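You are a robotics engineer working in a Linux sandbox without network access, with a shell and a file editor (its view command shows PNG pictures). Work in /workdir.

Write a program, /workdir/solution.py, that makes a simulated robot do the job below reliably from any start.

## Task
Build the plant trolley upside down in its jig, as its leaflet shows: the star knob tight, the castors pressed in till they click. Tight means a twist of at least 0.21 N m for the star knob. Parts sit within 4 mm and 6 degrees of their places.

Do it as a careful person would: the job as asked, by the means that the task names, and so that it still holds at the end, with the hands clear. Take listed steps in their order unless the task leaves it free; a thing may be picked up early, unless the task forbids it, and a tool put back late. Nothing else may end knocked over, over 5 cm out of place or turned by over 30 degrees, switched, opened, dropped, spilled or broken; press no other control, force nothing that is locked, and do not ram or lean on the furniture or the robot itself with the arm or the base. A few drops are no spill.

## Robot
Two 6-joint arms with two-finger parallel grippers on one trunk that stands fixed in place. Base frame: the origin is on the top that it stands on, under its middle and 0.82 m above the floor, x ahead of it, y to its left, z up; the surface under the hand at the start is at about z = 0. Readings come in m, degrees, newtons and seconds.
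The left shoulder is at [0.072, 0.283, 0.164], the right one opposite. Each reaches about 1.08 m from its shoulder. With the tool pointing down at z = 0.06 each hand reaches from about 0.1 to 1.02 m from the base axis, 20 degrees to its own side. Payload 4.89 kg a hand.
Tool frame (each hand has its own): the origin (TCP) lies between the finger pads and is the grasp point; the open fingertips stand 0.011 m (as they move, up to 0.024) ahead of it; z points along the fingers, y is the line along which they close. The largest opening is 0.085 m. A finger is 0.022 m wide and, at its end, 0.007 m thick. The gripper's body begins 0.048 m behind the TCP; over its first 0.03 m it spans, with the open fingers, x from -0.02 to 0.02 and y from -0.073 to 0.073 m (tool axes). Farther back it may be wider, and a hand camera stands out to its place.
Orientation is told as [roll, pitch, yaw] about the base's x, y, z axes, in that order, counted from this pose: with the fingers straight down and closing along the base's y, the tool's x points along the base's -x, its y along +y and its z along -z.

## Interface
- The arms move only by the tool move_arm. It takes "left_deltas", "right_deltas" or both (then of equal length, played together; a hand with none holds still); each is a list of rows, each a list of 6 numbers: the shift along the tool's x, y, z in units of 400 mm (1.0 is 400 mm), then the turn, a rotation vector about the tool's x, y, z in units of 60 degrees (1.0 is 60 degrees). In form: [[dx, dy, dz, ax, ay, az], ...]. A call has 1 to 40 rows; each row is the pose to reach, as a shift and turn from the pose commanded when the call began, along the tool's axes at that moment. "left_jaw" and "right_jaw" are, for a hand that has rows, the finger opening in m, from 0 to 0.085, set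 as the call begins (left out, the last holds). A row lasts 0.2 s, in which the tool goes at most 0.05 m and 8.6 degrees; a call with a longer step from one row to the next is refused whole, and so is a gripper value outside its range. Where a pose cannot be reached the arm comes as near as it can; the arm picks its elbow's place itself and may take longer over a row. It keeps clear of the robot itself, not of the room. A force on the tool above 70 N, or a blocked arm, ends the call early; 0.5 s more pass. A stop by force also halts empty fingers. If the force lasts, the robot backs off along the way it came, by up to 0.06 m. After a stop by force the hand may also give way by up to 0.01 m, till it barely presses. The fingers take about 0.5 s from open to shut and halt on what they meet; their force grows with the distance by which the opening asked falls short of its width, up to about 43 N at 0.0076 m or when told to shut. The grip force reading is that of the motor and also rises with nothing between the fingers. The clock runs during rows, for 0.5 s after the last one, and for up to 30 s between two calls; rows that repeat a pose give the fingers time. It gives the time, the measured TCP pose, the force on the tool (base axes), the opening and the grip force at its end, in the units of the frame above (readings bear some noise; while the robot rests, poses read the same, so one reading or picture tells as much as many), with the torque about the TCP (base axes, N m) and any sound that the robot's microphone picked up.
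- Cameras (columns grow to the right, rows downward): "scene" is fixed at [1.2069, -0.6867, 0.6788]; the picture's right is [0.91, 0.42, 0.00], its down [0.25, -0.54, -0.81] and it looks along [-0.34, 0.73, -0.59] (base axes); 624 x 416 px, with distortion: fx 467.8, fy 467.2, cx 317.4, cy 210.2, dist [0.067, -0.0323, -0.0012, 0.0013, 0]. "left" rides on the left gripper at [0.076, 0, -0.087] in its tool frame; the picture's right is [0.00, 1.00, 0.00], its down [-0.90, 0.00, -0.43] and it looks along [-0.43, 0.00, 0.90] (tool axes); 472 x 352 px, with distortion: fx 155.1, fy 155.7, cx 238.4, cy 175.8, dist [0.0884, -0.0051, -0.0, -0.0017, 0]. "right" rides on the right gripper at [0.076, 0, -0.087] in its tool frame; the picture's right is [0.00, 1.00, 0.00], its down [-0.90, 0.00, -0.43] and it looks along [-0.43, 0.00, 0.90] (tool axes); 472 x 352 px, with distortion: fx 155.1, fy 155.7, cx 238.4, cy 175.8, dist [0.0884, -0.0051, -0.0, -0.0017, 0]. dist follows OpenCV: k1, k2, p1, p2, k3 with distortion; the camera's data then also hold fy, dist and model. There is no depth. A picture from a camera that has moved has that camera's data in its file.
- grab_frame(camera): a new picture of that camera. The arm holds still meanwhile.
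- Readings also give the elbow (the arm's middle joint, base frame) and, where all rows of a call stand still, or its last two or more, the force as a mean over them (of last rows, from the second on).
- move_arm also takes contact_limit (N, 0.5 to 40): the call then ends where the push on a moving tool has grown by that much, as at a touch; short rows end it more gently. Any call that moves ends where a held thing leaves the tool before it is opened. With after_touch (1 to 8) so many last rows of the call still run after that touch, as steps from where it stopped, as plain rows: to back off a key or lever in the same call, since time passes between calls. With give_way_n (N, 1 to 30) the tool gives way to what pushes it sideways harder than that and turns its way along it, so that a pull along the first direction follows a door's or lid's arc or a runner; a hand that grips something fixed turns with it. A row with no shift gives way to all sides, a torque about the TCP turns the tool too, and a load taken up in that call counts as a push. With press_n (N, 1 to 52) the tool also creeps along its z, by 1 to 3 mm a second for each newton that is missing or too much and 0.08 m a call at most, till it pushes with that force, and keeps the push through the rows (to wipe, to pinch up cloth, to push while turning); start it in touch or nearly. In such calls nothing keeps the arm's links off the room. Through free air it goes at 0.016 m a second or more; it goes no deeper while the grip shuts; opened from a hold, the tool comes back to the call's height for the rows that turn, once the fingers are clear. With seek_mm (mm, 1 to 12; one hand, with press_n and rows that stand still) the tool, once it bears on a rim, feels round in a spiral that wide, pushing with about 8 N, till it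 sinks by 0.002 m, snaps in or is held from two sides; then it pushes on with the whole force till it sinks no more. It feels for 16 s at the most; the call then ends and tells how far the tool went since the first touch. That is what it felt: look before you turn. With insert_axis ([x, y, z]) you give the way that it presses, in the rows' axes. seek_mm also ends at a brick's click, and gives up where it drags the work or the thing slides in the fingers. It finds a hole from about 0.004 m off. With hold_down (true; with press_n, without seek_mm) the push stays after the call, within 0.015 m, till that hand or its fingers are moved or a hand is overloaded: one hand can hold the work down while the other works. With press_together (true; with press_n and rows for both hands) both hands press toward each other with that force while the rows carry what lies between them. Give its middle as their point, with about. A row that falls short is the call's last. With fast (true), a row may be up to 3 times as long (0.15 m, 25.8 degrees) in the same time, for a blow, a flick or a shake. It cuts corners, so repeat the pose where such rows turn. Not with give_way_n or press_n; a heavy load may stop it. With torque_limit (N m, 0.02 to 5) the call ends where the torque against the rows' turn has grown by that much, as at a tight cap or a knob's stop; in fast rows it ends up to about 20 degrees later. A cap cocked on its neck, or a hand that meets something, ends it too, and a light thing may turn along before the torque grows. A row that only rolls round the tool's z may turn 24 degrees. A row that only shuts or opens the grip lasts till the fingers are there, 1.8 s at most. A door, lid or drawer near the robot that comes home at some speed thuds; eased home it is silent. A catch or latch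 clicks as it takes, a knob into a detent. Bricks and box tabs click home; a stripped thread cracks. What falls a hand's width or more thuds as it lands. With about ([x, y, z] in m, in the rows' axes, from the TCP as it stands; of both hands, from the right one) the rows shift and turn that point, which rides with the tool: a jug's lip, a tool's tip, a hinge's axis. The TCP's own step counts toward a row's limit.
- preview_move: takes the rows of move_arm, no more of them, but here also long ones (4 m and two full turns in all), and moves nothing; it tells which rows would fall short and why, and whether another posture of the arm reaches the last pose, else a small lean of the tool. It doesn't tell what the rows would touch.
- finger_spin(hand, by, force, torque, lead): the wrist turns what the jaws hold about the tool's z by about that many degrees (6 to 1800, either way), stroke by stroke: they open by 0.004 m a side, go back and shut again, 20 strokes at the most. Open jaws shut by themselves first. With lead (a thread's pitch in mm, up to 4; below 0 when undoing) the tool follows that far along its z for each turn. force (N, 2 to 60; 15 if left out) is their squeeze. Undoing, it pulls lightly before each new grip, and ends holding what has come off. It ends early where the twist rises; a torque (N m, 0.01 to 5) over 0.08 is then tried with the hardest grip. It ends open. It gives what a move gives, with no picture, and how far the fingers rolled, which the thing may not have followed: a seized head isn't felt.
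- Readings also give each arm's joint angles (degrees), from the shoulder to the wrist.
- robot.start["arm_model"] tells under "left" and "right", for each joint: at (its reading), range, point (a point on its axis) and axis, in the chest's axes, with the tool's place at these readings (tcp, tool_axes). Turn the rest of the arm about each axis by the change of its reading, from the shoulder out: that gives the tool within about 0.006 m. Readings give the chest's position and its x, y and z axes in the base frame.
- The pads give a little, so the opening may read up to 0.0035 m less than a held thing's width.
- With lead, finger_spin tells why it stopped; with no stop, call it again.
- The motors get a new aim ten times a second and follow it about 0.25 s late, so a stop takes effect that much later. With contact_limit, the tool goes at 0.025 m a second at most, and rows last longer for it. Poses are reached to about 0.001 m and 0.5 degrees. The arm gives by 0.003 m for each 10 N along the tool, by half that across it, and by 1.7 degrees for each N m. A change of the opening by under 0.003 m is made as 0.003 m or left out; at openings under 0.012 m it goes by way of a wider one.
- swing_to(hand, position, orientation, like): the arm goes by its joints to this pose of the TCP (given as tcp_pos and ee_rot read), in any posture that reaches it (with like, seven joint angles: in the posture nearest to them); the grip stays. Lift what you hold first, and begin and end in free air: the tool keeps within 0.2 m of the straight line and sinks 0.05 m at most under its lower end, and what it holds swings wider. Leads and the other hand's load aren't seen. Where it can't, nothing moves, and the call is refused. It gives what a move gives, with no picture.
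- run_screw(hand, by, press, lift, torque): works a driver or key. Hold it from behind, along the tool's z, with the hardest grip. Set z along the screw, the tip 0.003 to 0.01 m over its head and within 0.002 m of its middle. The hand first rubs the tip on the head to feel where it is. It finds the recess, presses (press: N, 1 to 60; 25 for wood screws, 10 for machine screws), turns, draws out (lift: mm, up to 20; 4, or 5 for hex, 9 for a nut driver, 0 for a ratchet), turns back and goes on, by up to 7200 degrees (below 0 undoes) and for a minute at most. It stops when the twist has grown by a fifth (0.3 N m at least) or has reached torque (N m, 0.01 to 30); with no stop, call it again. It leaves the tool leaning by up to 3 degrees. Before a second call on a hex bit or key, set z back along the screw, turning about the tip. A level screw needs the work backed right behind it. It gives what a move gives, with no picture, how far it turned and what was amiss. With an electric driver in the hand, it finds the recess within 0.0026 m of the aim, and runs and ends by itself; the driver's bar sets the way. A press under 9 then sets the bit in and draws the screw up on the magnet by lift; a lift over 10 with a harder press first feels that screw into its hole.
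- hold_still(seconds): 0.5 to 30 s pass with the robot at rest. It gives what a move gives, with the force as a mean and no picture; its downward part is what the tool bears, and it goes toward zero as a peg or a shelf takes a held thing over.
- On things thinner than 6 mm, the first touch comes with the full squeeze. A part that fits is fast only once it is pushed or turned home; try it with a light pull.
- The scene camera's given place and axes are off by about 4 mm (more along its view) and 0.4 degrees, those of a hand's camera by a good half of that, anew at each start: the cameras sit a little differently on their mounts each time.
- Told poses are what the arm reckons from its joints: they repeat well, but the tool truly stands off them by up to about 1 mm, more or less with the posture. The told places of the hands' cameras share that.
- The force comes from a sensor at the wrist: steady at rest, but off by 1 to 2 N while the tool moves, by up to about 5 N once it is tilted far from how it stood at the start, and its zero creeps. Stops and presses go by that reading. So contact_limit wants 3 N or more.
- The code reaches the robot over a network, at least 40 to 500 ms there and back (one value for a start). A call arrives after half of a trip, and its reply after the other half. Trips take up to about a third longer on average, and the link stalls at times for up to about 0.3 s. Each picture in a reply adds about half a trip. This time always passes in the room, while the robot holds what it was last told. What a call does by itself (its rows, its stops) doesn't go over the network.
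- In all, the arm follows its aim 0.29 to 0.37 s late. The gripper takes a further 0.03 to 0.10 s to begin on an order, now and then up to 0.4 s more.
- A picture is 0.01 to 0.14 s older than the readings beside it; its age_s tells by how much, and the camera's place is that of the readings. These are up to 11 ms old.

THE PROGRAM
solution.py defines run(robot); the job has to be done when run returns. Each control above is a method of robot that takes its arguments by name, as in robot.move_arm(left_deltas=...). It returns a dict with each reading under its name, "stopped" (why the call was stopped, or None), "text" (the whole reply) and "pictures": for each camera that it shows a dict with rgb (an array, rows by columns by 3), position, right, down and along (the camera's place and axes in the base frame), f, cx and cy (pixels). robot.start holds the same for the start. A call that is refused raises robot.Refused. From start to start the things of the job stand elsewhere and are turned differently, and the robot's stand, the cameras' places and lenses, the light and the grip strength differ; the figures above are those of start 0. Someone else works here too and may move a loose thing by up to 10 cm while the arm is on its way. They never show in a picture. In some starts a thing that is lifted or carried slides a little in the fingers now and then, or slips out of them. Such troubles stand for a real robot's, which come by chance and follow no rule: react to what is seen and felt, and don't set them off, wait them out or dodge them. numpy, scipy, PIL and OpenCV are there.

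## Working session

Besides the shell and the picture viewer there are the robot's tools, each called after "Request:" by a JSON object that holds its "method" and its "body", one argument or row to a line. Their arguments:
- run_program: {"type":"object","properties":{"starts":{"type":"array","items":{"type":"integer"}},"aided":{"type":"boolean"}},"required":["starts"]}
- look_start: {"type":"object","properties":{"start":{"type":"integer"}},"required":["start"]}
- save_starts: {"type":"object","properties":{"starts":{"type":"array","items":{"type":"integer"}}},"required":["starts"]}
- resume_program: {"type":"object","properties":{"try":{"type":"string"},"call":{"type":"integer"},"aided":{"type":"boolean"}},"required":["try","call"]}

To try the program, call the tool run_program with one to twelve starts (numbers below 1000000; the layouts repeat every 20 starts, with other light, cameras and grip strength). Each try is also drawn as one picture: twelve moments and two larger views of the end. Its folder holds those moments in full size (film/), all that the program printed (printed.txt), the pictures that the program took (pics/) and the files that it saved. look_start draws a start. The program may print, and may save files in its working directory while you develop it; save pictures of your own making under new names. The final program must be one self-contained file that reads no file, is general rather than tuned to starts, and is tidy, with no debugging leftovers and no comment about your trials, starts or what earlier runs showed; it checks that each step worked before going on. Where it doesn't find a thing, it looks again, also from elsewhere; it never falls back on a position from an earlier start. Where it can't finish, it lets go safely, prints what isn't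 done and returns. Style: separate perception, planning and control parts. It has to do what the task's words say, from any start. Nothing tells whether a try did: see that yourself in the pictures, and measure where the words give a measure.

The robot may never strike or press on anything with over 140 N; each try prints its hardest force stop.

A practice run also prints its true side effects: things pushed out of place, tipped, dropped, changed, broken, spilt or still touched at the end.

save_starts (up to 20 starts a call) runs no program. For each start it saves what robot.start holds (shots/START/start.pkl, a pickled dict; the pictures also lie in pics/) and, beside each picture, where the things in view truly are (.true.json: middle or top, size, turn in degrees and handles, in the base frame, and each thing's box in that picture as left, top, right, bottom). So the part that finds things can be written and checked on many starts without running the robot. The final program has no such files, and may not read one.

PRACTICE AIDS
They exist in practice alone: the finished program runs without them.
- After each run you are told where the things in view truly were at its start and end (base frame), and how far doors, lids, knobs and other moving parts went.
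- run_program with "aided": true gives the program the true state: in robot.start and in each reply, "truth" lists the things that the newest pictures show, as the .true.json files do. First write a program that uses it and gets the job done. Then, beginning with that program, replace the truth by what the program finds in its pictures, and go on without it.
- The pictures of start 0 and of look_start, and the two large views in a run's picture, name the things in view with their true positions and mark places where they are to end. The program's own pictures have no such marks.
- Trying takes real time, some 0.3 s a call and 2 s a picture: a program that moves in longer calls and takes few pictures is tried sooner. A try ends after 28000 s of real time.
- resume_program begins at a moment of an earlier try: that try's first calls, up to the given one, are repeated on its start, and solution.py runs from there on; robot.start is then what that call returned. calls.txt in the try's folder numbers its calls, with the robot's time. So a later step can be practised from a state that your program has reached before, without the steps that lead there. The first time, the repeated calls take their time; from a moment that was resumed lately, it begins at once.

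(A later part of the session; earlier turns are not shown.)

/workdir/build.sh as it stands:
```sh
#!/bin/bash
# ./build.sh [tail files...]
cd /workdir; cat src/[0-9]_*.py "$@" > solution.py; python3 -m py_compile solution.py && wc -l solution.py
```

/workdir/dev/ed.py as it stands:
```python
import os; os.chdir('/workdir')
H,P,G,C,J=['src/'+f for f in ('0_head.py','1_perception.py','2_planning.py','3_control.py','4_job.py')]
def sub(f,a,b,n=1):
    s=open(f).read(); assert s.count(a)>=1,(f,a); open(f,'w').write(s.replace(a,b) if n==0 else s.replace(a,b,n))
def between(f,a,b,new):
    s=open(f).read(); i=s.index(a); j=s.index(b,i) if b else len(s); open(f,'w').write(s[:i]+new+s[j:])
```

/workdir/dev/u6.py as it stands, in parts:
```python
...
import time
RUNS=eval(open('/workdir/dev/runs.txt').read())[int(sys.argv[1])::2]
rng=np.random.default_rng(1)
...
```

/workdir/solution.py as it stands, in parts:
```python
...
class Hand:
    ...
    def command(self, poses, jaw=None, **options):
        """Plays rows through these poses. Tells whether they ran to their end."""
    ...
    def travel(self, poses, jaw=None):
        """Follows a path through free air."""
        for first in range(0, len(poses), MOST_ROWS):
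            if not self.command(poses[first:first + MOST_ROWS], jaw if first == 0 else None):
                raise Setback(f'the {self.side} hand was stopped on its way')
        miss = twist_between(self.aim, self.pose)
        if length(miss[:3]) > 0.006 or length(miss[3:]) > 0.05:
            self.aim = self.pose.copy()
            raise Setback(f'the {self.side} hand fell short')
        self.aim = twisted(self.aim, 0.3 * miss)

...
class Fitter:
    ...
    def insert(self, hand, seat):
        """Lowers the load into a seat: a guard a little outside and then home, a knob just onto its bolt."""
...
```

```bash
cd /workdir; cat > /tmp/e3.py <<'E'
import sys; sys.path.insert(0,'/workdir/dev')
from ed import *
sub(C,'''jaw if first == 0 else None):
                raise Setback''','''jaw if first == 0 else None):
                self.command([self.aim])        # time for fingers that have lost their load to shut
                raise Setback''')
E
python3 /tmp/e3.py; ./build.sh; python3 dev/unused.py; awk 'length>120' solution.py; cp solution.py dev/final_v3.py; md5sum solution.py
```

```text
2022 solution.py
once: ['__post_init__']
c6be0512f290acbd953033c3fbadccea  solution.py
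```

Request:
{"method": "run_program", "body": {
  "starts": [2016,2017,2018,2019,2020,2021,2022,2023]
}}

```text
start 2016: the program ran to its end; ended at 868 s after 376 calls; force stops 0; side effects: none; picture: runs/042_start2016/film.png
truly, at the start (base frame, m): cross beam middle [0.855, -0.125, 0.024], turned 180.0 degrees; wide washer middle [0.95, 0.2, 0.026], turned 90.0 degrees; end guard middle [0.926, -0.295, 0.021], turned 180.0 degrees; castor socket middle [0.955, 0.305, 0.027], turned 90.0 degrees; end guard middle [0.93, -0.204, 0.021], turned 90.0 degrees; castor socket middle [0.955, 0.365, 0.027], turned 90.0 degrees; end guard middle [0.82, -0.299, 0.021], turned -90.0 degrees; castor socket middle [0.955, 0.425, 0.027], turned 90.0 degrees; end guard middle [0.816, -0.207, 0.021], turned 180.0 degrees; castor socket middle [0.955, 0.485, 0.027], turned 90.0 degrees; star knob middle [0.76, 0.2, 0.023], turned 90.0 degrees; twin castor middle [0.755, 0.354, 0.049], turned 90.0 degrees; twin castor middle [0.755, 0.469, 0.049], turned 90.0 degrees; twin castor middle [0.84, 0.354, 0.049], turned 90.0 degrees; twin castor middle [0.84, 0.469, 0.049], turned 90.0 degrees; blue cordless driver chuck middle [0.306, 0.637, 0.027], turned to -0.0 degrees (shut 0.0, open 360.0)
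truly, at the end (base frame, m): cross beam middle [0.856, 0.089, 0.024], turned -180.0 degrees; wide washer middle [0.855, 0.089, 0.037], turned 76.0 degrees; end guard middle [0.856, -0.032, 0.03], turned -90.0 degrees; castor socket middle [0.856, -0.027, 0.032], turned 73.0 degrees; end guard middle [0.736, 0.089, 0.03], turned -180.0 degrees; castor socket middle [0.856, 0.205, 0.032], turned 71.0 degrees; end guard middle [0.856, 0.209, 0.03], turned 90.0 degrees; castor socket middle [0.972, 0.089, 0.032], turned 83.0 degrees; end guard middle [0.975, 0.09, 0.03], turned 0.0 degrees; castor socket middle [0.74, 0.089, 0.032], turned 57.0 degrees; star knob middle [0.856, 0.089, 0.049], turned 79.0 degrees; twin castor middle [0.726, 0.089, 0.059], turned -179.0 degrees; twin castor middle [0.958, 0.09, 0.059], turned -180.0 degrees; twin castor middle [0.856, -0.014, 0.059], turned 90.0 degrees; twin castor middle [0.855, 0.218, 0.059], turned 91.0 degrees; shelf pin middle [0.667, -0.415, 0.005], turned 31.0 degrees
truly, parts that move: blue cordless driver chuck turns from 0 (shut) to 360 (open) degrees: -0 at the start, -0 to -0 on the way, -0 at the end; island left top drawer slides from 0 (shut) to 351 (open) mm: 0 at the start, 0 to 0 on the way, 0 at the end; island right top drawer slides from 0 (shut) to 351 (open) mm: 0 at the start, 0 to 0 on the way, 0 at the end
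The trolley is built.

start 2017: the program ran to its end; ended at 1038 s after 423 calls; force stops 0; side effects: none; picture: runs/042_start2017/film.png
truly, at the start (base frame, m): cross beam middle [0.855, -0.125, 0.024], turned 180.0 degrees; wide washer middle [0.95, 0.2, 0.026], turned 90.0 degrees; end guard middle [0.926, -0.295, 0.021], turned 180.0 degrees; castor socket middle [0.955, 0.305, 0.027], turned 90.0 degrees; end guard middle [0.93, -0.204, 0.021], turned 90.0 degrees; castor socket middle [0.955, 0.365, 0.027], turned 90.0 degrees; end guard middle [0.82, -0.299, 0.021], turned -90.0 degrees; castor socket middle [0.955, 0.425, 0.027], turned 90.0 degrees; end guard middle [0.816, -0.207, 0.021], turned 180.0 degrees; castor socket middle [0.955, 0.485, 0.027], turned 90.0 degrees; star knob middle [0.76, 0.2, 0.023], turned 90.0 degrees; twin castor middle [0.755, 0.354, 0.049], turned 90.0 degrees; twin castor middle [0.755, 0.469, 0.049], turned 90.0 degrees; twin castor middle [0.84, 0.354, 0.049], turned 90.0 degrees; twin castor middle [0.84, 0.469, 0.049], turned 90.0 degrees; trolley leaflet middle [0.581, 0.087, 0.133], turned 87.0 degrees
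truly, at the end (base frame, m): cross beam middle [0.855, 0.09, 0.024], turned -180.0 degrees; wide washer middle [0.855, 0.09, 0.037], turned 75.0 degrees; end guard middle [0.855, -0.029, 0.03], turned -90.0 degrees; castor socket middle [0.971, 0.091, 0.032], turned 61.0 degrees; end guard middle [0.735, 0.09, 0.03], turned 179.0 degrees; castor socket middle [0.855, -0.026, 0.032], turned 66.0 degrees; end guard middle [0.855, 0.21, 0.03], turned 90.0 degrees; castor socket middle [0.855, 0.206, 0.032], turned 94.0 degrees; end guard middle [0.974, 0.091, 0.03], turned 1.0 degrees; castor socket middle [0.739, 0.09, 0.032], turned 58.0 degrees; star knob middle [0.855, 0.09, 0.049], turned 73.0 degrees; twin castor middle [0.726, 0.089, 0.059], turned -179.0 degrees; twin castor middle [0.958, 0.091, 0.059], turned -180.0 degrees; twin castor middle [0.855, -0.012, 0.059], turned 90.0 degrees; twin castor middle [0.854, 0.22, 0.059], turned 91.0 degrees; shelf pin middle [0.667, -0.415, 0.005], turned 31.0 degrees
truly, parts that move: island left top drawer slides from 0 (shut) to 351 (open) mm: 0 at the start, 0 to 0 on the way, 0 at the end; island right top drawer slides from 0 (shut) to 351 (open) mm: 0 at the start, 0 to 0 on the way, 0 at the end
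Trying again: the end guard has left its seat.
Trying again: the castor slid in the fingers.
The trolley is built.

start 2018: the program ran to its end; ended at 1032 s after 423 calls; force stops 0; side effects: none; picture: runs/042_start2018/film.png
truly, at the start (base frame, m): cross beam middle [0.855, -0.125, 0.024], turned -180.0 degrees; wide washer middle [0.95, 0.2, 0.026], turned 90.0 degrees; end guard middle [0.926, -0.295, 0.021], turned 180.0 degrees; castor socket middle [0.955, 0.305, 0.027], turned 90.0 degrees; end guard middle [0.93, -0.203, 0.021], turned 90.0 degrees; castor socket middle [0.955, 0.365, 0.027], turned 90.0 degrees; end guard middle [0.82, -0.299, 0.021], turned -90.0 degrees; castor socket middle [0.955, 0.425, 0.027], turned 90.0 degrees; end guard middle [0.816, -0.207, 0.021], turned 180.0 degrees; castor socket middle [0.955, 0.485, 0.027], turned 90.0 degrees; star knob middle [0.76, 0.2, 0.023], turned 90.0 degrees; twin castor middle [0.755, 0.354, 0.049], turned 90.0 degrees; twin castor middle [0.755, 0.469, 0.049], turned 90.0 degrees; twin castor middle [0.84, 0.354, 0.049], turned 90.0 degrees; twin castor middle [0.84, 0.469, 0.049], turned 90.0 degrees; trolley leaflet middle [0.571, 0.102, 0.133], turned 89.0 degrees
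truly, at the end (base frame, m): cross beam middle [0.856, 0.089, 0.024], turned -180.0 degrees; wide washer middle [0.856, 0.09, 0.038], turned 66.0 degrees; end guard middle [0.857, -0.03, 0.03], turned -90.0 degrees; castor socket middle [0.973, 0.09, 0.032], turned 59.0 degrees; end guard middle [0.737, 0.089, 0.03], turned 180.0 degrees; castor socket middle [0.858, -0.027, 0.032], turned 58.0 degrees; end guard middle [0.856, 0.209, 0.03], turned 90.0 degrees; castor socket middle [0.856, 0.205, 0.032], turned 75.0 degrees; end guard middle [0.976, 0.09, 0.03], turned 0.0 degrees; castor socket middle [0.741, 0.089, 0.032], turned 56.0 degrees; star knob middle [0.857, 0.089, 0.049], turned 76.0 degrees; twin castor middle [0.727, 0.089, 0.059], turned 180.0 degrees; twin castor middle [0.959, 0.09, 0.059], turned -180.0 degrees; twin castor middle [0.857, -0.014, 0.059], turned 91.0 degrees; twin castor middle [0.856, 0.218, 0.059], turned 90.0 degrees; shelf pin middle [0.667, -0.415, 0.005], turned 31.0 degrees
truly, parts that move: island left top drawer slides from 0 (shut) to 351 (open) mm: 0 at the start, 0 to 0 on the way, 0 at the end; island right top drawer slides from 0 (shut) to 351 (open) mm: 0 at the start, 0 to 0 on the way, 0 at the end
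Trying again: the end guard has left its seat.
The trolley is built.

start 2019: the program ran to its end; ended at 1543 s after 532 calls; force stops 0; side effects: none; picture: runs/042_start2019/film.png
truly, at the start (base frame, m): cross beam middle [0.855, -0.125, 0.024], turned 180.0 degrees; wide washer middle [0.95, 0.2, 0.026], turned 90.0 degrees; end guard middle [0.926, -0.295, 0.021], turned 180.0 degrees; castor socket middle [0.955, 0.305, 0.027], turned 90.0 degrees; end guard middle [0.93, -0.204, 0.021], turned 90.0 degrees; castor socket middle [0.955, 0.365, 0.027], turned 90.0 degrees; end guard middle [0.82, -0.299, 0.021], turned -90.0 degrees; castor socket middle [0.955, 0.425, 0.027], turned 90.0 degrees; end guard middle [0.816, -0.207, 0.021], turned 180.0 degrees; castor socket middle [0.955, 0.485, 0.027], turned 90.0 degrees; star knob middle [0.76, 0.2, 0.023], turned 90.0 degrees; twin castor middle [0.755, 0.354, 0.049], turned 90.0 degrees; twin castor middle [0.755, 0.469, 0.049], turned 90.0 degrees; twin castor middle [0.84, 0.354, 0.049], turned 90.0 degrees; twin castor middle [0.84, 0.469, 0.049], turned 90.0 degrees; battery pack middle [0.396, 0.485, 0.027], turned -178.0 degrees
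truly, at the end (base frame, m): cross beam middle [0.856, 0.09, 0.024], turned -180.0 degrees; wide washer middle [0.855, 0.09, 0.037], turned 68.0 degrees; end guard middle [0.856, -0.029, 0.03], turned -90.0 degrees; castor socket middle [0.856, -0.026, 0.032], turned 74.0 degrees; end guard middle [0.735, 0.089, 0.03], turned -180.0 degrees; castor socket middle [0.856, 0.206, 0.032], turned 72.0 degrees; end guard middle [0.856, 0.21, 0.03], turned 90.0 degrees; castor socket middle [0.972, 0.09, 0.032], turned 74.0 degrees; end guard middle [0.975, 0.091, 0.03], turned 0.0 degrees; castor socket middle [0.74, 0.089, 0.032], turned 61.0 degrees; star knob middle [0.856, 0.09, 0.049], turned 62.0 degrees; twin castor middle [0.856, -0.013, 0.059], turned 91.0 degrees; twin castor middle [0.958, 0.09, 0.059], turned -179.0 degrees; twin castor middle [0.726, 0.089, 0.059], turned -178.0 degrees; twin castor middle [0.856, 0.219, 0.059], turned 90.0 degrees; shelf pin middle [0.667, -0.415, 0.005], turned 31.0 degrees
truly, parts that move: island left top drawer slides from 0 (shut) to 351 (open) mm: 0 at the start, 0 to 0 on the way, 0 at the end; island right top drawer slides from 0 (shut) to 351 (open) mm: 0 at the start, 0 to 0 on the way, 0 at the end
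Trying again: the end guard slipped out.
Trying again: the castor slipped out.
Trying again: the castor is not where it was.
Trying again: the castor is not where it was.
The trolley is built.

start 2020: the program ran to its end; ended at 948 s after 383 calls; force stops 0; side effects: none; picture: runs/042_start2020/film.png
truly, at the start (base frame, m): cross beam middle [0.855, -0.125, 0.024], turned 180.0 degrees; wide washer middle [0.95, 0.2, 0.026], turned 90.0 degrees; end guard middle [0.926, -0.295, 0.021], turned 180.0 degrees; castor socket middle [0.955, 0.305, 0.027], turned 90.0 degrees; end guard middle [0.93, -0.204, 0.021], turned 90.0 degrees; castor socket middle [0.955, 0.365, 0.027], turned 90.0 degrees; end guard middle [0.82, -0.299, 0.021], turned -90.0 degrees; castor socket middle [0.955, 0.425, 0.027], turned 90.0 degrees; end guard middle [0.816, -0.207, 0.021], turned 180.0 degrees; castor socket middle [0.955, 0.485, 0.027], turned 90.0 degrees; star knob middle [0.76, 0.2, 0.023], turned 90.0 degrees; twin castor middle [0.755, 0.354, 0.049], turned 90.0 degrees; twin castor middle [0.755, 0.469, 0.049], turned 90.0 degrees; twin castor middle [0.84, 0.354, 0.049], turned 90.0 degrees; twin castor middle [0.84, 0.469, 0.049], turned 90.0 degrees; trolley leaflet middle [0.586, 0.082, 0.133], turned 90.0 degrees
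truly, at the end (base frame, m): cross beam middle [0.856, 0.091, 0.024], turned 180.0 degrees; wide washer middle [0.856, 0.091, 0.037], turned 75.0 degrees; end guard middle [0.856, -0.029, 0.03], turned -90.0 degrees; castor socket middle [0.972, 0.09, 0.032], turned 82.0 degrees; end guard middle [0.736, 0.091, 0.03], turned 180.0 degrees; castor socket middle [0.856, -0.026, 0.032], turned 72.0 degrees; end guard middle [0.857, 0.21, 0.03], turned 90.0 degrees; castor socket middle [0.857, 0.206, 0.032], turned 77.0 degrees; end guard middle [0.976, 0.09, 0.03], turned 0.0 degrees; castor socket middle [0.74, 0.091, 0.032], turned 57.0 degrees; star knob middle [0.856, 0.09, 0.049], turned 72.0 degrees; twin castor middle [0.727, 0.091, 0.059], turned -179.0 degrees; twin castor middle [0.959, 0.09, 0.059], turned -179.0 degrees; twin castor middle [0.856, -0.012, 0.059], turned 91.0 degrees; twin castor middle [0.856, 0.22, 0.059], turned 90.0 degrees; shelf pin middle [0.667, -0.415, 0.005], turned 31.0 degrees
truly, parts that move: island left top drawer slides from 0 (shut) to 351 (open) mm: 0 at the start, 0 to 0 on the way, 0 at the end; island right top drawer slides from 0 (shut) to 351 (open) mm: 0 at the start, 0 to 0 on the way, 0 at the end
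The trolley is built.

start 2021: the program ran to its end; ended at 895 s after 401 calls; force stops 0; side effects: none; picture: runs/042_start2021/film.png
truly, at the start (base frame, m): cross beam middle [0.855, -0.125, 0.024], turned 180.0 degrees; wide washer middle [0.95, 0.2, 0.026], turned 90.0 degrees; end guard middle [0.926, -0.295, 0.021], turned 180.0 degrees; castor socket middle [0.955, 0.305, 0.027], turned 90.0 degrees; end guard middle [0.93, -0.204, 0.021], turned 90.0 degrees; castor socket middle [0.955, 0.365, 0.027], turned 90.0 degrees; end guard middle [0.82, -0.299, 0.021], turned -90.0 degrees; castor socket middle [0.955, 0.425, 0.027], turned 90.0 degrees; end guard middle [0.816, -0.207, 0.021], turned 180.0 degrees; castor socket middle [0.955, 0.485, 0.027], turned 90.0 degrees; star knob middle [0.76, 0.2, 0.023], turned 90.0 degrees; twin castor middle [0.755, 0.354, 0.049], turned 90.0 degrees; twin castor middle [0.755, 0.469, 0.049], turned 90.0 degrees; twin castor middle [0.84, 0.354, 0.049], turned 90.0 degrees; twin castor middle [0.84, 0.469, 0.049], turned 90.0 degrees; battery pack middle [0.396, 0.485, 0.027], turned -178.0 degrees
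truly, at the end (base frame, m): cross beam middle [0.855, 0.089, 0.024], turned -180.0 degrees; wide washer middle [0.856, 0.089, 0.037], turned 75.0 degrees; end guard middle [0.856, -0.031, 0.03], turned -90.0 degrees; castor socket middle [0.856, -0.028, 0.032], turned 67.0 degrees; end guard middle [0.736, 0.089, 0.03], turned 180.0 degrees; castor socket middle [0.855, 0.205, 0.032], turned 71.0 degrees; end guard middle [0.856, 0.208, 0.03], turned 90.0 degrees; castor socket middle [0.972, 0.089, 0.032], turned 76.0 degrees; end guard middle [0.976, 0.089, 0.03], turned 1.0 degrees; castor socket middle [0.739, 0.089, 0.032], turned 55.0 degrees; star knob middle [0.856, 0.089, 0.049], turned 65.0 degrees; twin castor middle [0.726, 0.089, 0.059], turned -180.0 degrees; twin castor middle [0.958, 0.089, 0.059], turned -180.0 degrees; twin castor middle [0.856, -0.014, 0.059], turned 91.0 degrees; twin castor middle [0.856, 0.218, 0.059], turned 90.0 degrees; shelf pin middle [0.667, -0.415, 0.005], turned 31.0 degrees
truly, parts that move: island left top drawer slides from 0 (shut) to 351 (open) mm: 0 at the start, 0 to 0 on the way, 0 at the end; island right top drawer slides from 0 (shut) to 351 (open) mm: 0 at the start, 0 to 0 on the way, 0 at the end
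Trying again: the fingers missed the end guard.
The trolley is built.

start 2022: the program ran to its end; ended at 913 s after 397 calls; force stops 0; side effects: none; picture: runs/042_start2022/film.png
truly, at the start (base frame, m): cross beam middle [0.855, -0.125, 0.024], turned 180.0 degrees; wide washer middle [0.95, 0.2, 0.026], turned 90.0 degrees; end guard middle [0.926, -0.295, 0.021], turned 180.0 degrees; castor socket middle [0.955, 0.305, 0.027], turned 90.0 degrees; end guard middle [0.93, -0.204, 0.021], turned 90.0 degrees; castor socket middle [0.955, 0.365, 0.027], turned 90.0 degrees; end guard middle [0.82, -0.299, 0.021], turned -90.0 degrees; castor socket middle [0.955, 0.425, 0.027], turned 90.0 degrees; end guard middle [0.816, -0.207, 0.021], turned 180.0 degrees; castor socket middle [0.955, 0.485, 0.027], turned 90.0 degrees; star knob middle [0.76, 0.2, 0.023], turned 90.0 degrees; twin castor middle [0.755, 0.354, 0.049], turned 90.0 degrees; twin castor middle [0.755, 0.469, 0.049], turned 90.0 degrees; twin castor middle [0.84, 0.354, 0.049], turned 90.0 degrees; twin castor middle [0.84, 0.469, 0.049], turned 90.0 degrees; trolley leaflet middle [0.581, 0.071, 0.133], turned 89.0 degrees
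truly, at the end (base frame, m): cross beam middle [0.856, 0.09, 0.024], turned -180.0 degrees; wide washer middle [0.856, 0.09, 0.037], turned 67.0 degrees; end guard middle [0.855, -0.03, 0.03], turned -90.0 degrees; castor socket middle [0.972, 0.09, 0.032], turned 74.0 degrees; end guard middle [0.736, 0.089, 0.03], turned -180.0 degrees; castor socket middle [0.855, -0.027, 0.032], turned 73.0 degrees; end guard middle [0.856, 0.209, 0.03], turned 90.0 degrees; castor socket middle [0.856, 0.205, 0.032], turned 76.0 degrees; end guard middle [0.975, 0.09, 0.03], turned 0.0 degrees; castor socket middle [0.74, 0.089, 0.032], turned 60.0 degrees; star knob middle [0.855, 0.089, 0.049], turned 64.0 degrees; twin castor middle [0.726, 0.089, 0.059], turned -179.0 degrees; twin castor middle [0.958, 0.09, 0.059], turned -179.0 degrees; twin castor middle [0.855, -0.013, 0.059], turned 90.0 degrees; twin castor middle [0.856, 0.219, 0.059], turned 91.0 degrees; shelf pin middle [0.667, -0.415, 0.005], turned 31.0 degrees
truly, parts that move: island left top drawer slides from 0 (shut) to 351 (open) mm: 0 at the start, 0 to 0 on the way, 0 at the end; island right top drawer slides from 0 (shut) to 351 (open) mm: 0 at the start, 0 to 0 on the way, 0 at the end
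Trying again: the end guard slid in the fingers.
The trolley is built.

start 2023: the program ran to its end; ended at 847 s after 383 calls; force stops 0; side effects: none; picture: runs/042_start2023/film.png
truly, at the start (base frame, m): cross beam middle [0.855, -0.125, 0.024], turned -180.0 degrees; wide washer middle [0.95, 0.2, 0.026], turned 90.0 degrees; end guard middle [0.926, -0.295, 0.021], turned 180.0 degrees; castor socket middle [0.955, 0.305, 0.027], turned 90.0 degrees; end guard middle [0.93, -0.203, 0.021], turned 90.0 degrees; castor socket middle [0.955, 0.365, 0.027], turned 90.0 degrees; end guard middle [0.82, -0.299, 0.021], turned -90.0 degrees; castor socket middle [0.955, 0.425, 0.027], turned 90.0 degrees; end guard middle [0.816, -0.207, 0.021], turned 180.0 degrees; castor socket middle [0.955, 0.485, 0.027], turned 90.0 degrees; star knob middle [0.76, 0.2, 0.023], turned 90.0 degrees; twin castor middle [0.755, 0.354, 0.049], turned 90.0 degrees; twin castor middle [0.755, 0.469, 0.049], turned 90.0 degrees; twin castor middle [0.84, 0.354, 0.049], turned 90.0 degrees; twin castor middle [0.84, 0.469, 0.049], turned 90.0 degrees; glue bottle middle [0.5, -0.465, 0.088], turned -100.0 degrees
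truly, at the end (base frame, m): cross beam middle [0.855, 0.089, 0.024], turned -180.0 degrees; wide washer middle [0.855, 0.09, 0.038], turned 76.0 degrees; end guard middle [0.855, -0.032, 0.03], turned -90.0 degrees; castor socket middle [0.971, 0.09, 0.032], turned 80.0 degrees; end guard middle [0.735, 0.089, 0.03], turned -179.0 degrees; castor socket middle [0.855, -0.027, 0.032], turned 74.0 degrees; end guard middle [0.855, 0.209, 0.03], turned 90.0 degrees; castor socket middle [0.855, 0.205, 0.032], turned 75.0 degrees; end guard middle [0.975, 0.09, 0.03], turned 0.0 degrees; castor socket middle [0.739, 0.088, 0.032], turned 55.0 degrees; star knob middle [0.855, 0.089, 0.049], turned 88.0 degrees; twin castor middle [0.726, 0.088, 0.059], turned -179.0 degrees; twin castor middle [0.958, 0.09, 0.059], turned -179.0 degrees; twin castor middle [0.855, -0.014, 0.059], turned 91.0 degrees; twin castor middle [0.855, 0.218, 0.059], turned 90.0 degrees; shelf pin middle [0.667, -0.415, 0.005], turned 31.0 degrees
truly, parts that move: island left top drawer slides from 0 (shut) to 351 (open) mm: 0 at the start, 0 to 0 on the way, 0 at the end; island right top drawer slides from 0 (shut) to 351 (open) mm: 0 at the start, 0 to 0 on the way, 0 at the end
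The trolley is built.
```

```bash
cd /workdir; cat dev/mont.py | head -30; for s in 2017 2018; do echo $s; ls runs/042_start$s/pics | grep png | tr '\n' ' ' | sed 's/.png//g; s/_left/L/g; s/_right/R/g'; echo; done
```

```text
import sys,cv2,numpy as np
# mont.py out scale cols files...
out,sc,cols=sys.argv[1],float(sys.argv[2]),int(sys.argv[3])
ims=[]
for f in sys.argv[4:]:
    box=None
    if '@' in f: f,b=f.split('@'); box=list(map(int,b.split(',')))
    im=cv2.imread(f)
    if box: im=im[box[1]:box[3],box[0]:box[2]]
    im=cv2.resize(im,None,fx=sc,fy=sc,interpolation=cv2.INTER_CUBIC)
    cv2.putText(im,f.split('/')[-1],(3,14),0,0.5,(0,255,255),1)
    ims.append(im)
h=max(i.shape[0] for i in ims); w=max(i.shape[1] for i in ims)
ims=[cv2.copyMakeBorder(i,0,h-i.shape[0],0,w-i.shape[1],0) for i in ims]
while len(ims)%cols: ims.append(np.zeros_like(ims[0]))
cv2.imwrite(out,np.vstack([np.hstack(ims[i:i+cols]) for i in range(0,len(ims),cols)]))
2017
000L 000R 000_scene 004R 008L 010L 013L 017L 019L 023R 026R 030R 033R 035R 039L 042L 044L 050R 056R 059R 068R 073L 078L 082L 091L 093L 099L 102L 120L 123R 129R 132R 140L 145L 151L 162L 166R 172R 175R 183L 188L 192L 202L 205R 210R 213R 224R 226R 231R 234R 244R 248L 253L 257L 260L 268L 274L 277L 288L 293L 298L 301L 308L 310L 315L 319L 327L 329L 334L 337L 345L 347L 352L 355L 362L 364L 370L 375L 377L 396L 401L 404L 419L 425L 429L 443L 449L 452L 
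2018
000L 000R 000_scene 004R 008L 010L 012L 017L 019L 023R 026R 030R 033R 035R 039L 042L 044L 050R 056R 059R 068R 073L 079L 082L 090L 094L 100L 103L 121L 124R 130R 133R 141L 146L 151L 164L 168R 174R 177R 184L 190L 194L 203L 206R 212R 215R 225R 228R 233R 236R 246R 251L 256L 259L 262L 271L 276L 279L 289L 293L 298L 301L 308L 311L 316L 319L 326L 328L 333L 337L 345L 347L 352L 355L 363L 365L 370L 375L 393L 398L 401L 416L 421L 425L 442L 447L 450L 
```

View /workdir/runs/042_start2019/film.png

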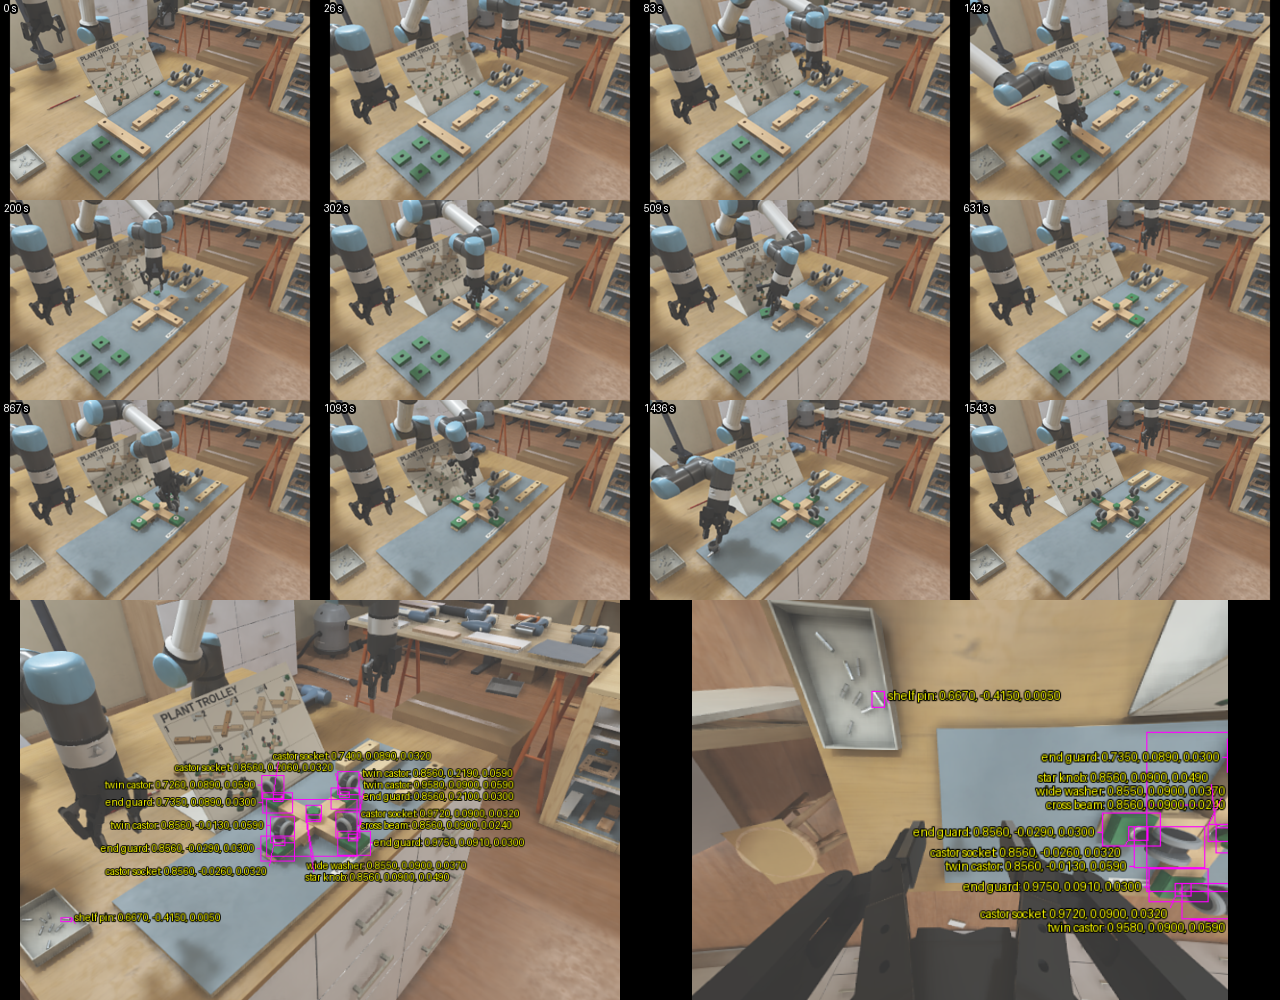

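```bash
cd /workdir; a=runs/042_start2017/pics; b=runs/042_start2018/pics; python3 dev/mont.py /tmp/m.png 0.8 4 $a/140_left.png $a/151_left.png $a/162_left.png $a/202_left.png $a/213_right.png $a/224_right.png $a/244_right.png $a/257_left.png $a/260_left.png $a/268_left.png $a/274_left.png $a/277_left.png $a/288_left.png $a/301_left.png $a/308_left.png $a/319_left.png
```

```text
(no output)
```

View /tmp/m.png

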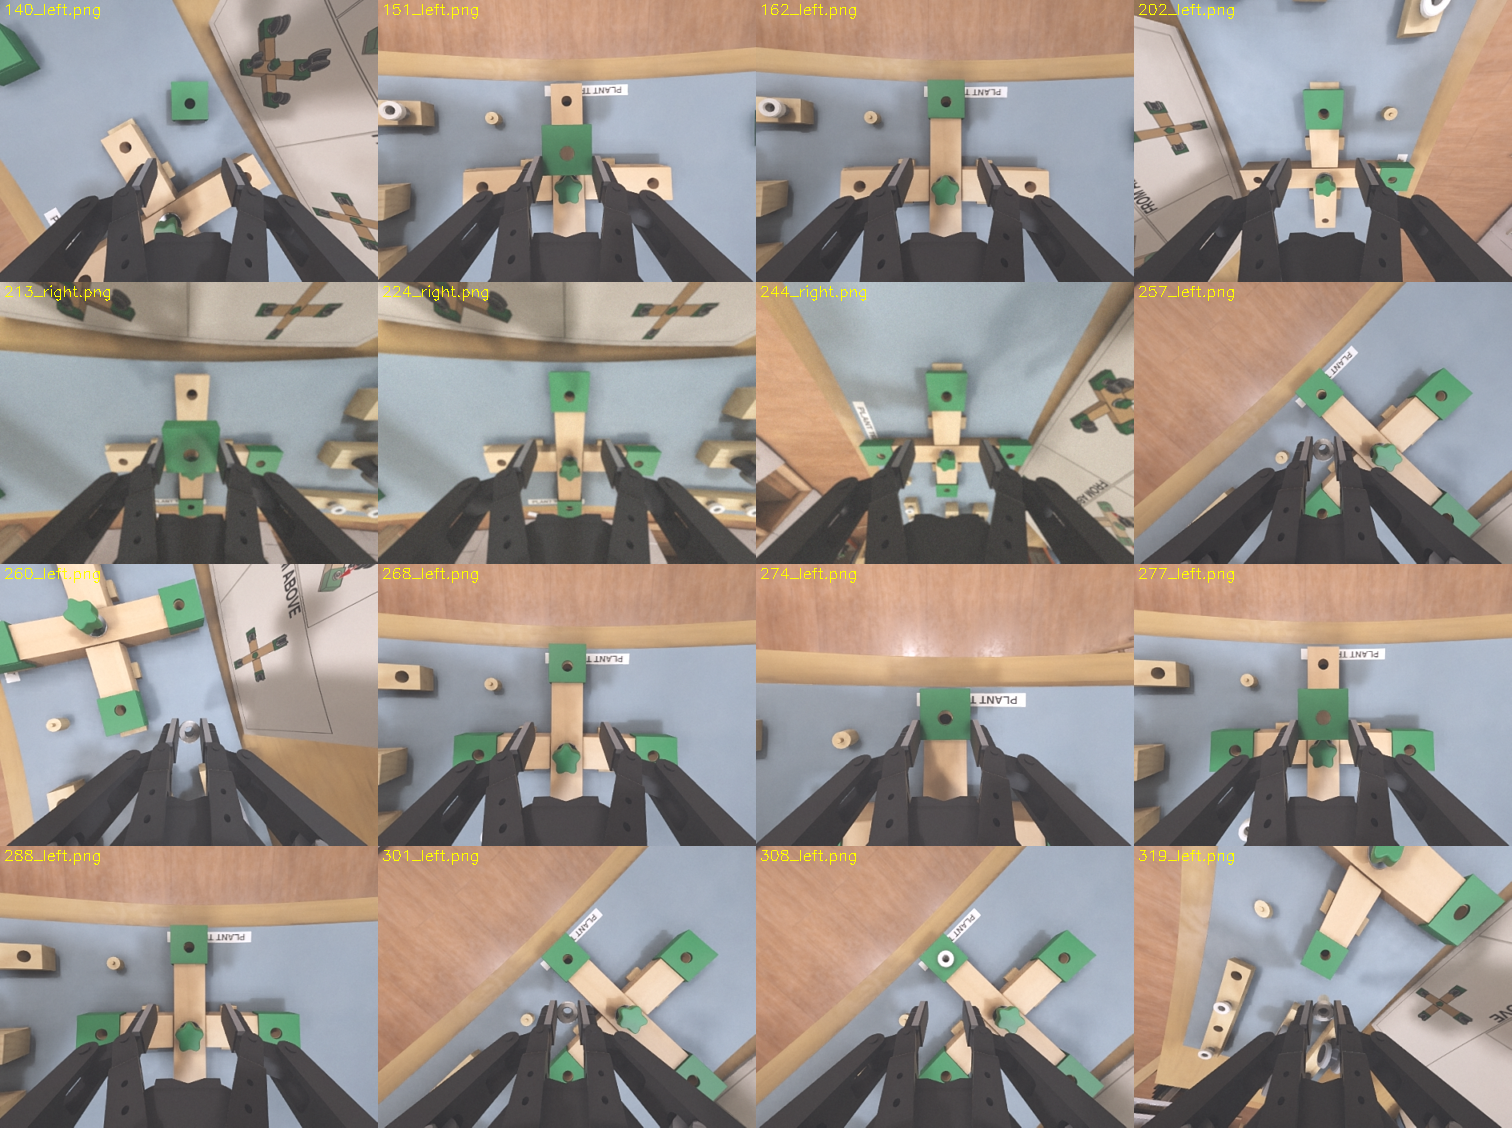

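```bash
cd /workdir; for s in 2017 2018; do paste <(grep grab runs/042_start$s/calls.txt | awk '{print $1}') <(ls runs/042_start$s/pics | grep png | grep -v ^000 | sed 's/.png//g; s/_left/L/g; s/_right/R/g') | awk '{printf "%s=%s ",$1,$2}' | cut -c200-700; echo; done
cat > solution.py <<'E'
def run(robot):
    r=robot.start
    print(r.get('stopped'), r['left_tcp_pos'], r['left_ee_rot'], r['left_width'], r['left_ft_force'])
    for t in robot.grab_frame(camera='left').get('truth', []):
        if 'guard' in t['name'] or 'beam' in t['name']: print(t['name'], t['centre'], t['yaw'], t.get('tilt'))
E
```

```text
=120L 99=123R 104=129R 107=132R 114=140L 119=145L 124=151L 134=162L 138=166R 143=172R 146=175R 153=183L 158=188L 162=192L 171=202L 174=205R 179=210R 182=213R 192=224R 194=226R 199=231R 202=234R 211=244R 215=248L 220=253L 223=257L 226=260L 234=268L 239=274L 242=277L 253=288L 257=293L 262=298L 265=301L 272=308L 274=310L 279=315L 282=319L 290=327L 292=329L 297=334L 300=337L 307=345L 309=347L 314=352L 317=355L 324=362L 326=364L 331=370L 336=375L 338=377L 356=396L 361=401L 364=404L 379=419L 384=425L 3

=121L 99=124R 104=130R 107=133R 114=141L 119=146L 124=151L 135=164L 139=168R 144=174R 147=177R 154=184L 159=190L 163=194L 172=203L 175=206R 180=212R 183=215R 193=225R 195=228R 200=233R 203=236R 213=246R 217=251L 222=256L 225=259L 228=262L 236=271L 241=276L 244=279L 253=289L 257=293L 262=298L 265=301L 272=308L 274=311L 279=316L 282=319L 289=326L 291=328L 296=333L 299=337L 307=345L 309=347L 314=352L 317=355L 324=363L 326=365L 331=370L 336=375L 353=393L 358=398L 361=401L 375=416L 380=421L 384=425L 4
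```

```bash
cd /workdir; sed -n 122,135p runs/042_start2017/calls.txt; sed -n 122,136p runs/042_start2018/calls.txt
```

```text
122 453.5 s move_arm
123 454.7 s move_arm
124 455.1 s grab_frame
125 457.2 s move_arm
126 458.3 s move_arm
127 460.1 s move_arm
128 478.7 s move_arm
129 479.9 s move_arm
130 481.5 s move_arm
131 483.1 s move_arm
132 484.4 s move_arm
133 485.7 s move_arm
134 486.1 s grab_frame
135 498.0 s move_arm
122 468.7 s move_arm
123 469.9 s move_arm
124 470.1 s grab_frame
125 472.1 s move_arm
126 473.2 s move_arm
127 474.9 s move_arm
128 493.4 s move_arm
129 494.6 s move_arm
130 496.1 s move_arm
131 498.1 s move_arm
132 499.2 s move_arm
133 500.3 s move_arm
134 501.7 s move_arm
135 501.9 s grab_frame
136 514.4 s move_arm
```

Request:
{"method": "resume_program", "body": {
  "try": "042_start2017",
  "call": 133,
  "aided": true
}}

```text
start 2017: the program ran to its end; ended at 486 s after 1 calls; force stops 0; side effects: none; picture: runs/043_start2017/film.png
truly, at the start (base frame, m): cross beam middle [0.855, -0.125, 0.024], turned 180.0 degrees; wide washer middle [0.95, 0.2, 0.026], turned 90.0 degrees; end guard middle [0.926, -0.295, 0.021], turned 180.0 degrees; castor socket middle [0.955, 0.305, 0.027], turned 90.0 degrees; end guard middle [0.93, -0.204, 0.021], turned 90.0 degrees; castor socket middle [0.955, 0.365, 0.027], turned 90.0 degrees; end guard middle [0.82, -0.299, 0.021], turned -90.0 degrees; castor socket middle [0.955, 0.425, 0.027], turned 90.0 degrees; end guard middle [0.816, -0.207, 0.021], turned 180.0 degrees; castor socket middle [0.955, 0.485, 0.027], turned 90.0 degrees; star knob middle [0.76, 0.2, 0.023], turned 90.0 degrees; twin castor middle [0.755, 0.354, 0.049], turned 90.0 degrees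; twin castor middle [0.755, 0.469, 0.049], turned 90.0 degrees; twin castor middle [0.84, 0.354, 0.049], turned 90.0 degrees; twin castor middle [0.84, 0.469, 0.049], turned 90.0 degrees; trolley leaflet middle [0.581, 0.087, 0.133], turned 87.0 degrees
truly, at the end (base frame, m): cross beam middle [0.855, 0.089, 0.024], turned -179.0 degrees; wide washer middle [0.855, 0.089, 0.037], turned 75.0 degrees; end guard middle [0.926, -0.295, 0.021], turned 180.0 degrees; castor socket middle [0.955, 0.305, 0.027], turned 90.0 degrees; end guard middle [0.93, -0.204, 0.021], turned 90.0 degrees; castor socket middle [0.955, 0.365, 0.027], turned 90.0 degrees; end guard middle [0.82, -0.299, 0.021], turned -90.0 degrees; castor socket middle [0.955, 0.425, 0.027], turned 90.0 degrees; end guard middle [0.975, 0.09, 0.03], turned 1.0 degrees; castor socket middle [0.955, 0.485, 0.027], turned 90.0 degrees; star knob middle [0.855, 0.089, 0.049], turned 73.0 degrees; twin castor middle [0.755, 0.354, 0.049], turned 90.0 degrees; twin castor middle [0.755, 0.469, 0.049], turned 90.0 degrees; twin castor middle [0.84, 0.354, 0.049], turned 90.0 degrees; twin castor middle [0.84, 0.469, 0.049], turned 90.0 degrees; studded beam middle [0.855, 0.089, 0.03], turned 90.0 degrees
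truly, parts that move: island left top drawer slides from 0 (shut) to 351 (open) mm: 0 at the start, 0 to 0 on the way, 0 at the end
None [0.8845, 0.0889, 0.1009] [0.2, 25.6, -179.1] 0.0653 [-0.6, -1.1, 1.2]
cross beam [0.855, 0.089, 0.024] -179.0 0
end guard [0.926, -0.295, 0.021] 180.0 0
end guard [0.93, -0.204, 0.021] 90.0 0
end guard [0.82, -0.299, 0.021] -90.0 0
end guard [0.975, 0.09, 0.03] 1.0 0
studded beam [0.855, 0.089, 0.03] 90.0 0
```

Request:
{"method": "resume_program", "body": {
  "try": "042_start2017",
  "call": 222,
  "aided": true
}}

```text
start 2017: the program ran to its end; ended at 661 s after 1 calls; force stops 0; side effects: tr socket0 is still touched; picture: runs/044_start2017/film.png
truly, at the start (base frame, m): cross beam middle [0.855, -0.125, 0.024], turned 180.0 degrees; wide washer middle [0.95, 0.2, 0.026], turned 90.0 degrees; end guard middle [0.926, -0.295, 0.021], turned 180.0 degrees; castor socket middle [0.955, 0.305, 0.027], turned 90.0 degrees; end guard middle [0.93, -0.204, 0.021], turned 90.0 degrees; castor socket middle [0.955, 0.365, 0.027], turned 90.0 degrees; end guard middle [0.82, -0.299, 0.021], turned -90.0 degrees; castor socket middle [0.955, 0.425, 0.027], turned 90.0 degrees; end guard middle [0.816, -0.207, 0.021], turned 180.0 degrees; castor socket middle [0.955, 0.485, 0.027], turned 90.0 degrees; star knob middle [0.76, 0.2, 0.023], turned 90.0 degrees; twin castor middle [0.755, 0.354, 0.049], turned 90.0 degrees; twin castor middle [0.755, 0.469, 0.049], turned 90.0 degrees; twin castor middle [0.84, 0.354, 0.049], turned 90.0 degrees; twin castor middle [0.84, 0.469, 0.049], turned 90.0 degrees; trolley leaflet middle [0.581, 0.087, 0.133], turned 87.0 degrees
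truly, at the end (base frame, m): cross beam middle [0.855, 0.089, 0.024], turned -180.0 degrees; wide washer middle [0.855, 0.089, 0.037], turned 75.0 degrees; end guard middle [0.856, -0.03, 0.03], turned -90.0 degrees; castor socket middle [0.923, 0.138, 0.078], turned 74.0 degrees; end guard middle [0.736, 0.088, 0.03], turned -180.0 degrees; castor socket middle [0.955, 0.365, 0.027], turned 90.0 degrees; end guard middle [0.855, 0.209, 0.03], turned 90.0 degrees; castor socket middle [0.955, 0.425, 0.027], turned 90.0 degrees; end guard middle [0.978, 0.09, 0.03], turned 0.0 degrees; castor socket middle [0.955, 0.485, 0.027], turned 90.0 degrees; star knob middle [0.855, 0.089, 0.049], turned 73.0 degrees; twin castor middle [0.755, 0.354, 0.049], turned 90.0 degrees; twin castor middle [0.755, 0.469, 0.049], turned 90.0 degrees; twin castor middle [0.84, 0.354, 0.049], turned 90.0 degrees; twin castor middle [0.84, 0.469, 0.049], turned 90.0 degrees; studded beam middle [0.855, 0.089, 0.03], turned 90.0 degrees
truly, parts that move: island left top drawer slides from 0 (shut) to 351 (open) mm: 0 at the start, 0 to 0 on the way, 0 at the end
None [0.9187, 0.1401, 0.1081] [0.3, 27.1, 136.0] 0.0233 [-0.2, 0.0, 0.9]
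cross beam [0.855, 0.089, 0.024] -180.0 0
end guard [0.856, -0.03, 0.03] -90.0 0
end guard [0.736, 0.088, 0.03] -180.0 0
end guard [0.855, 0.209, 0.03] 90.0 0
end guard [0.978, 0.09, 0.03] 0.0 0
studded beam [0.855, 0.089, 0.03] 90.0 0
```

```bash
cd /workdir; ./build.sh; md5sum solution.py dev/final_v3.py
```

```text
2022 solution.py
c6be0512f290acbd953033c3fbadccea  solution.py
c6be0512f290acbd953033c3fbadccea  dev/final_v3.py
```

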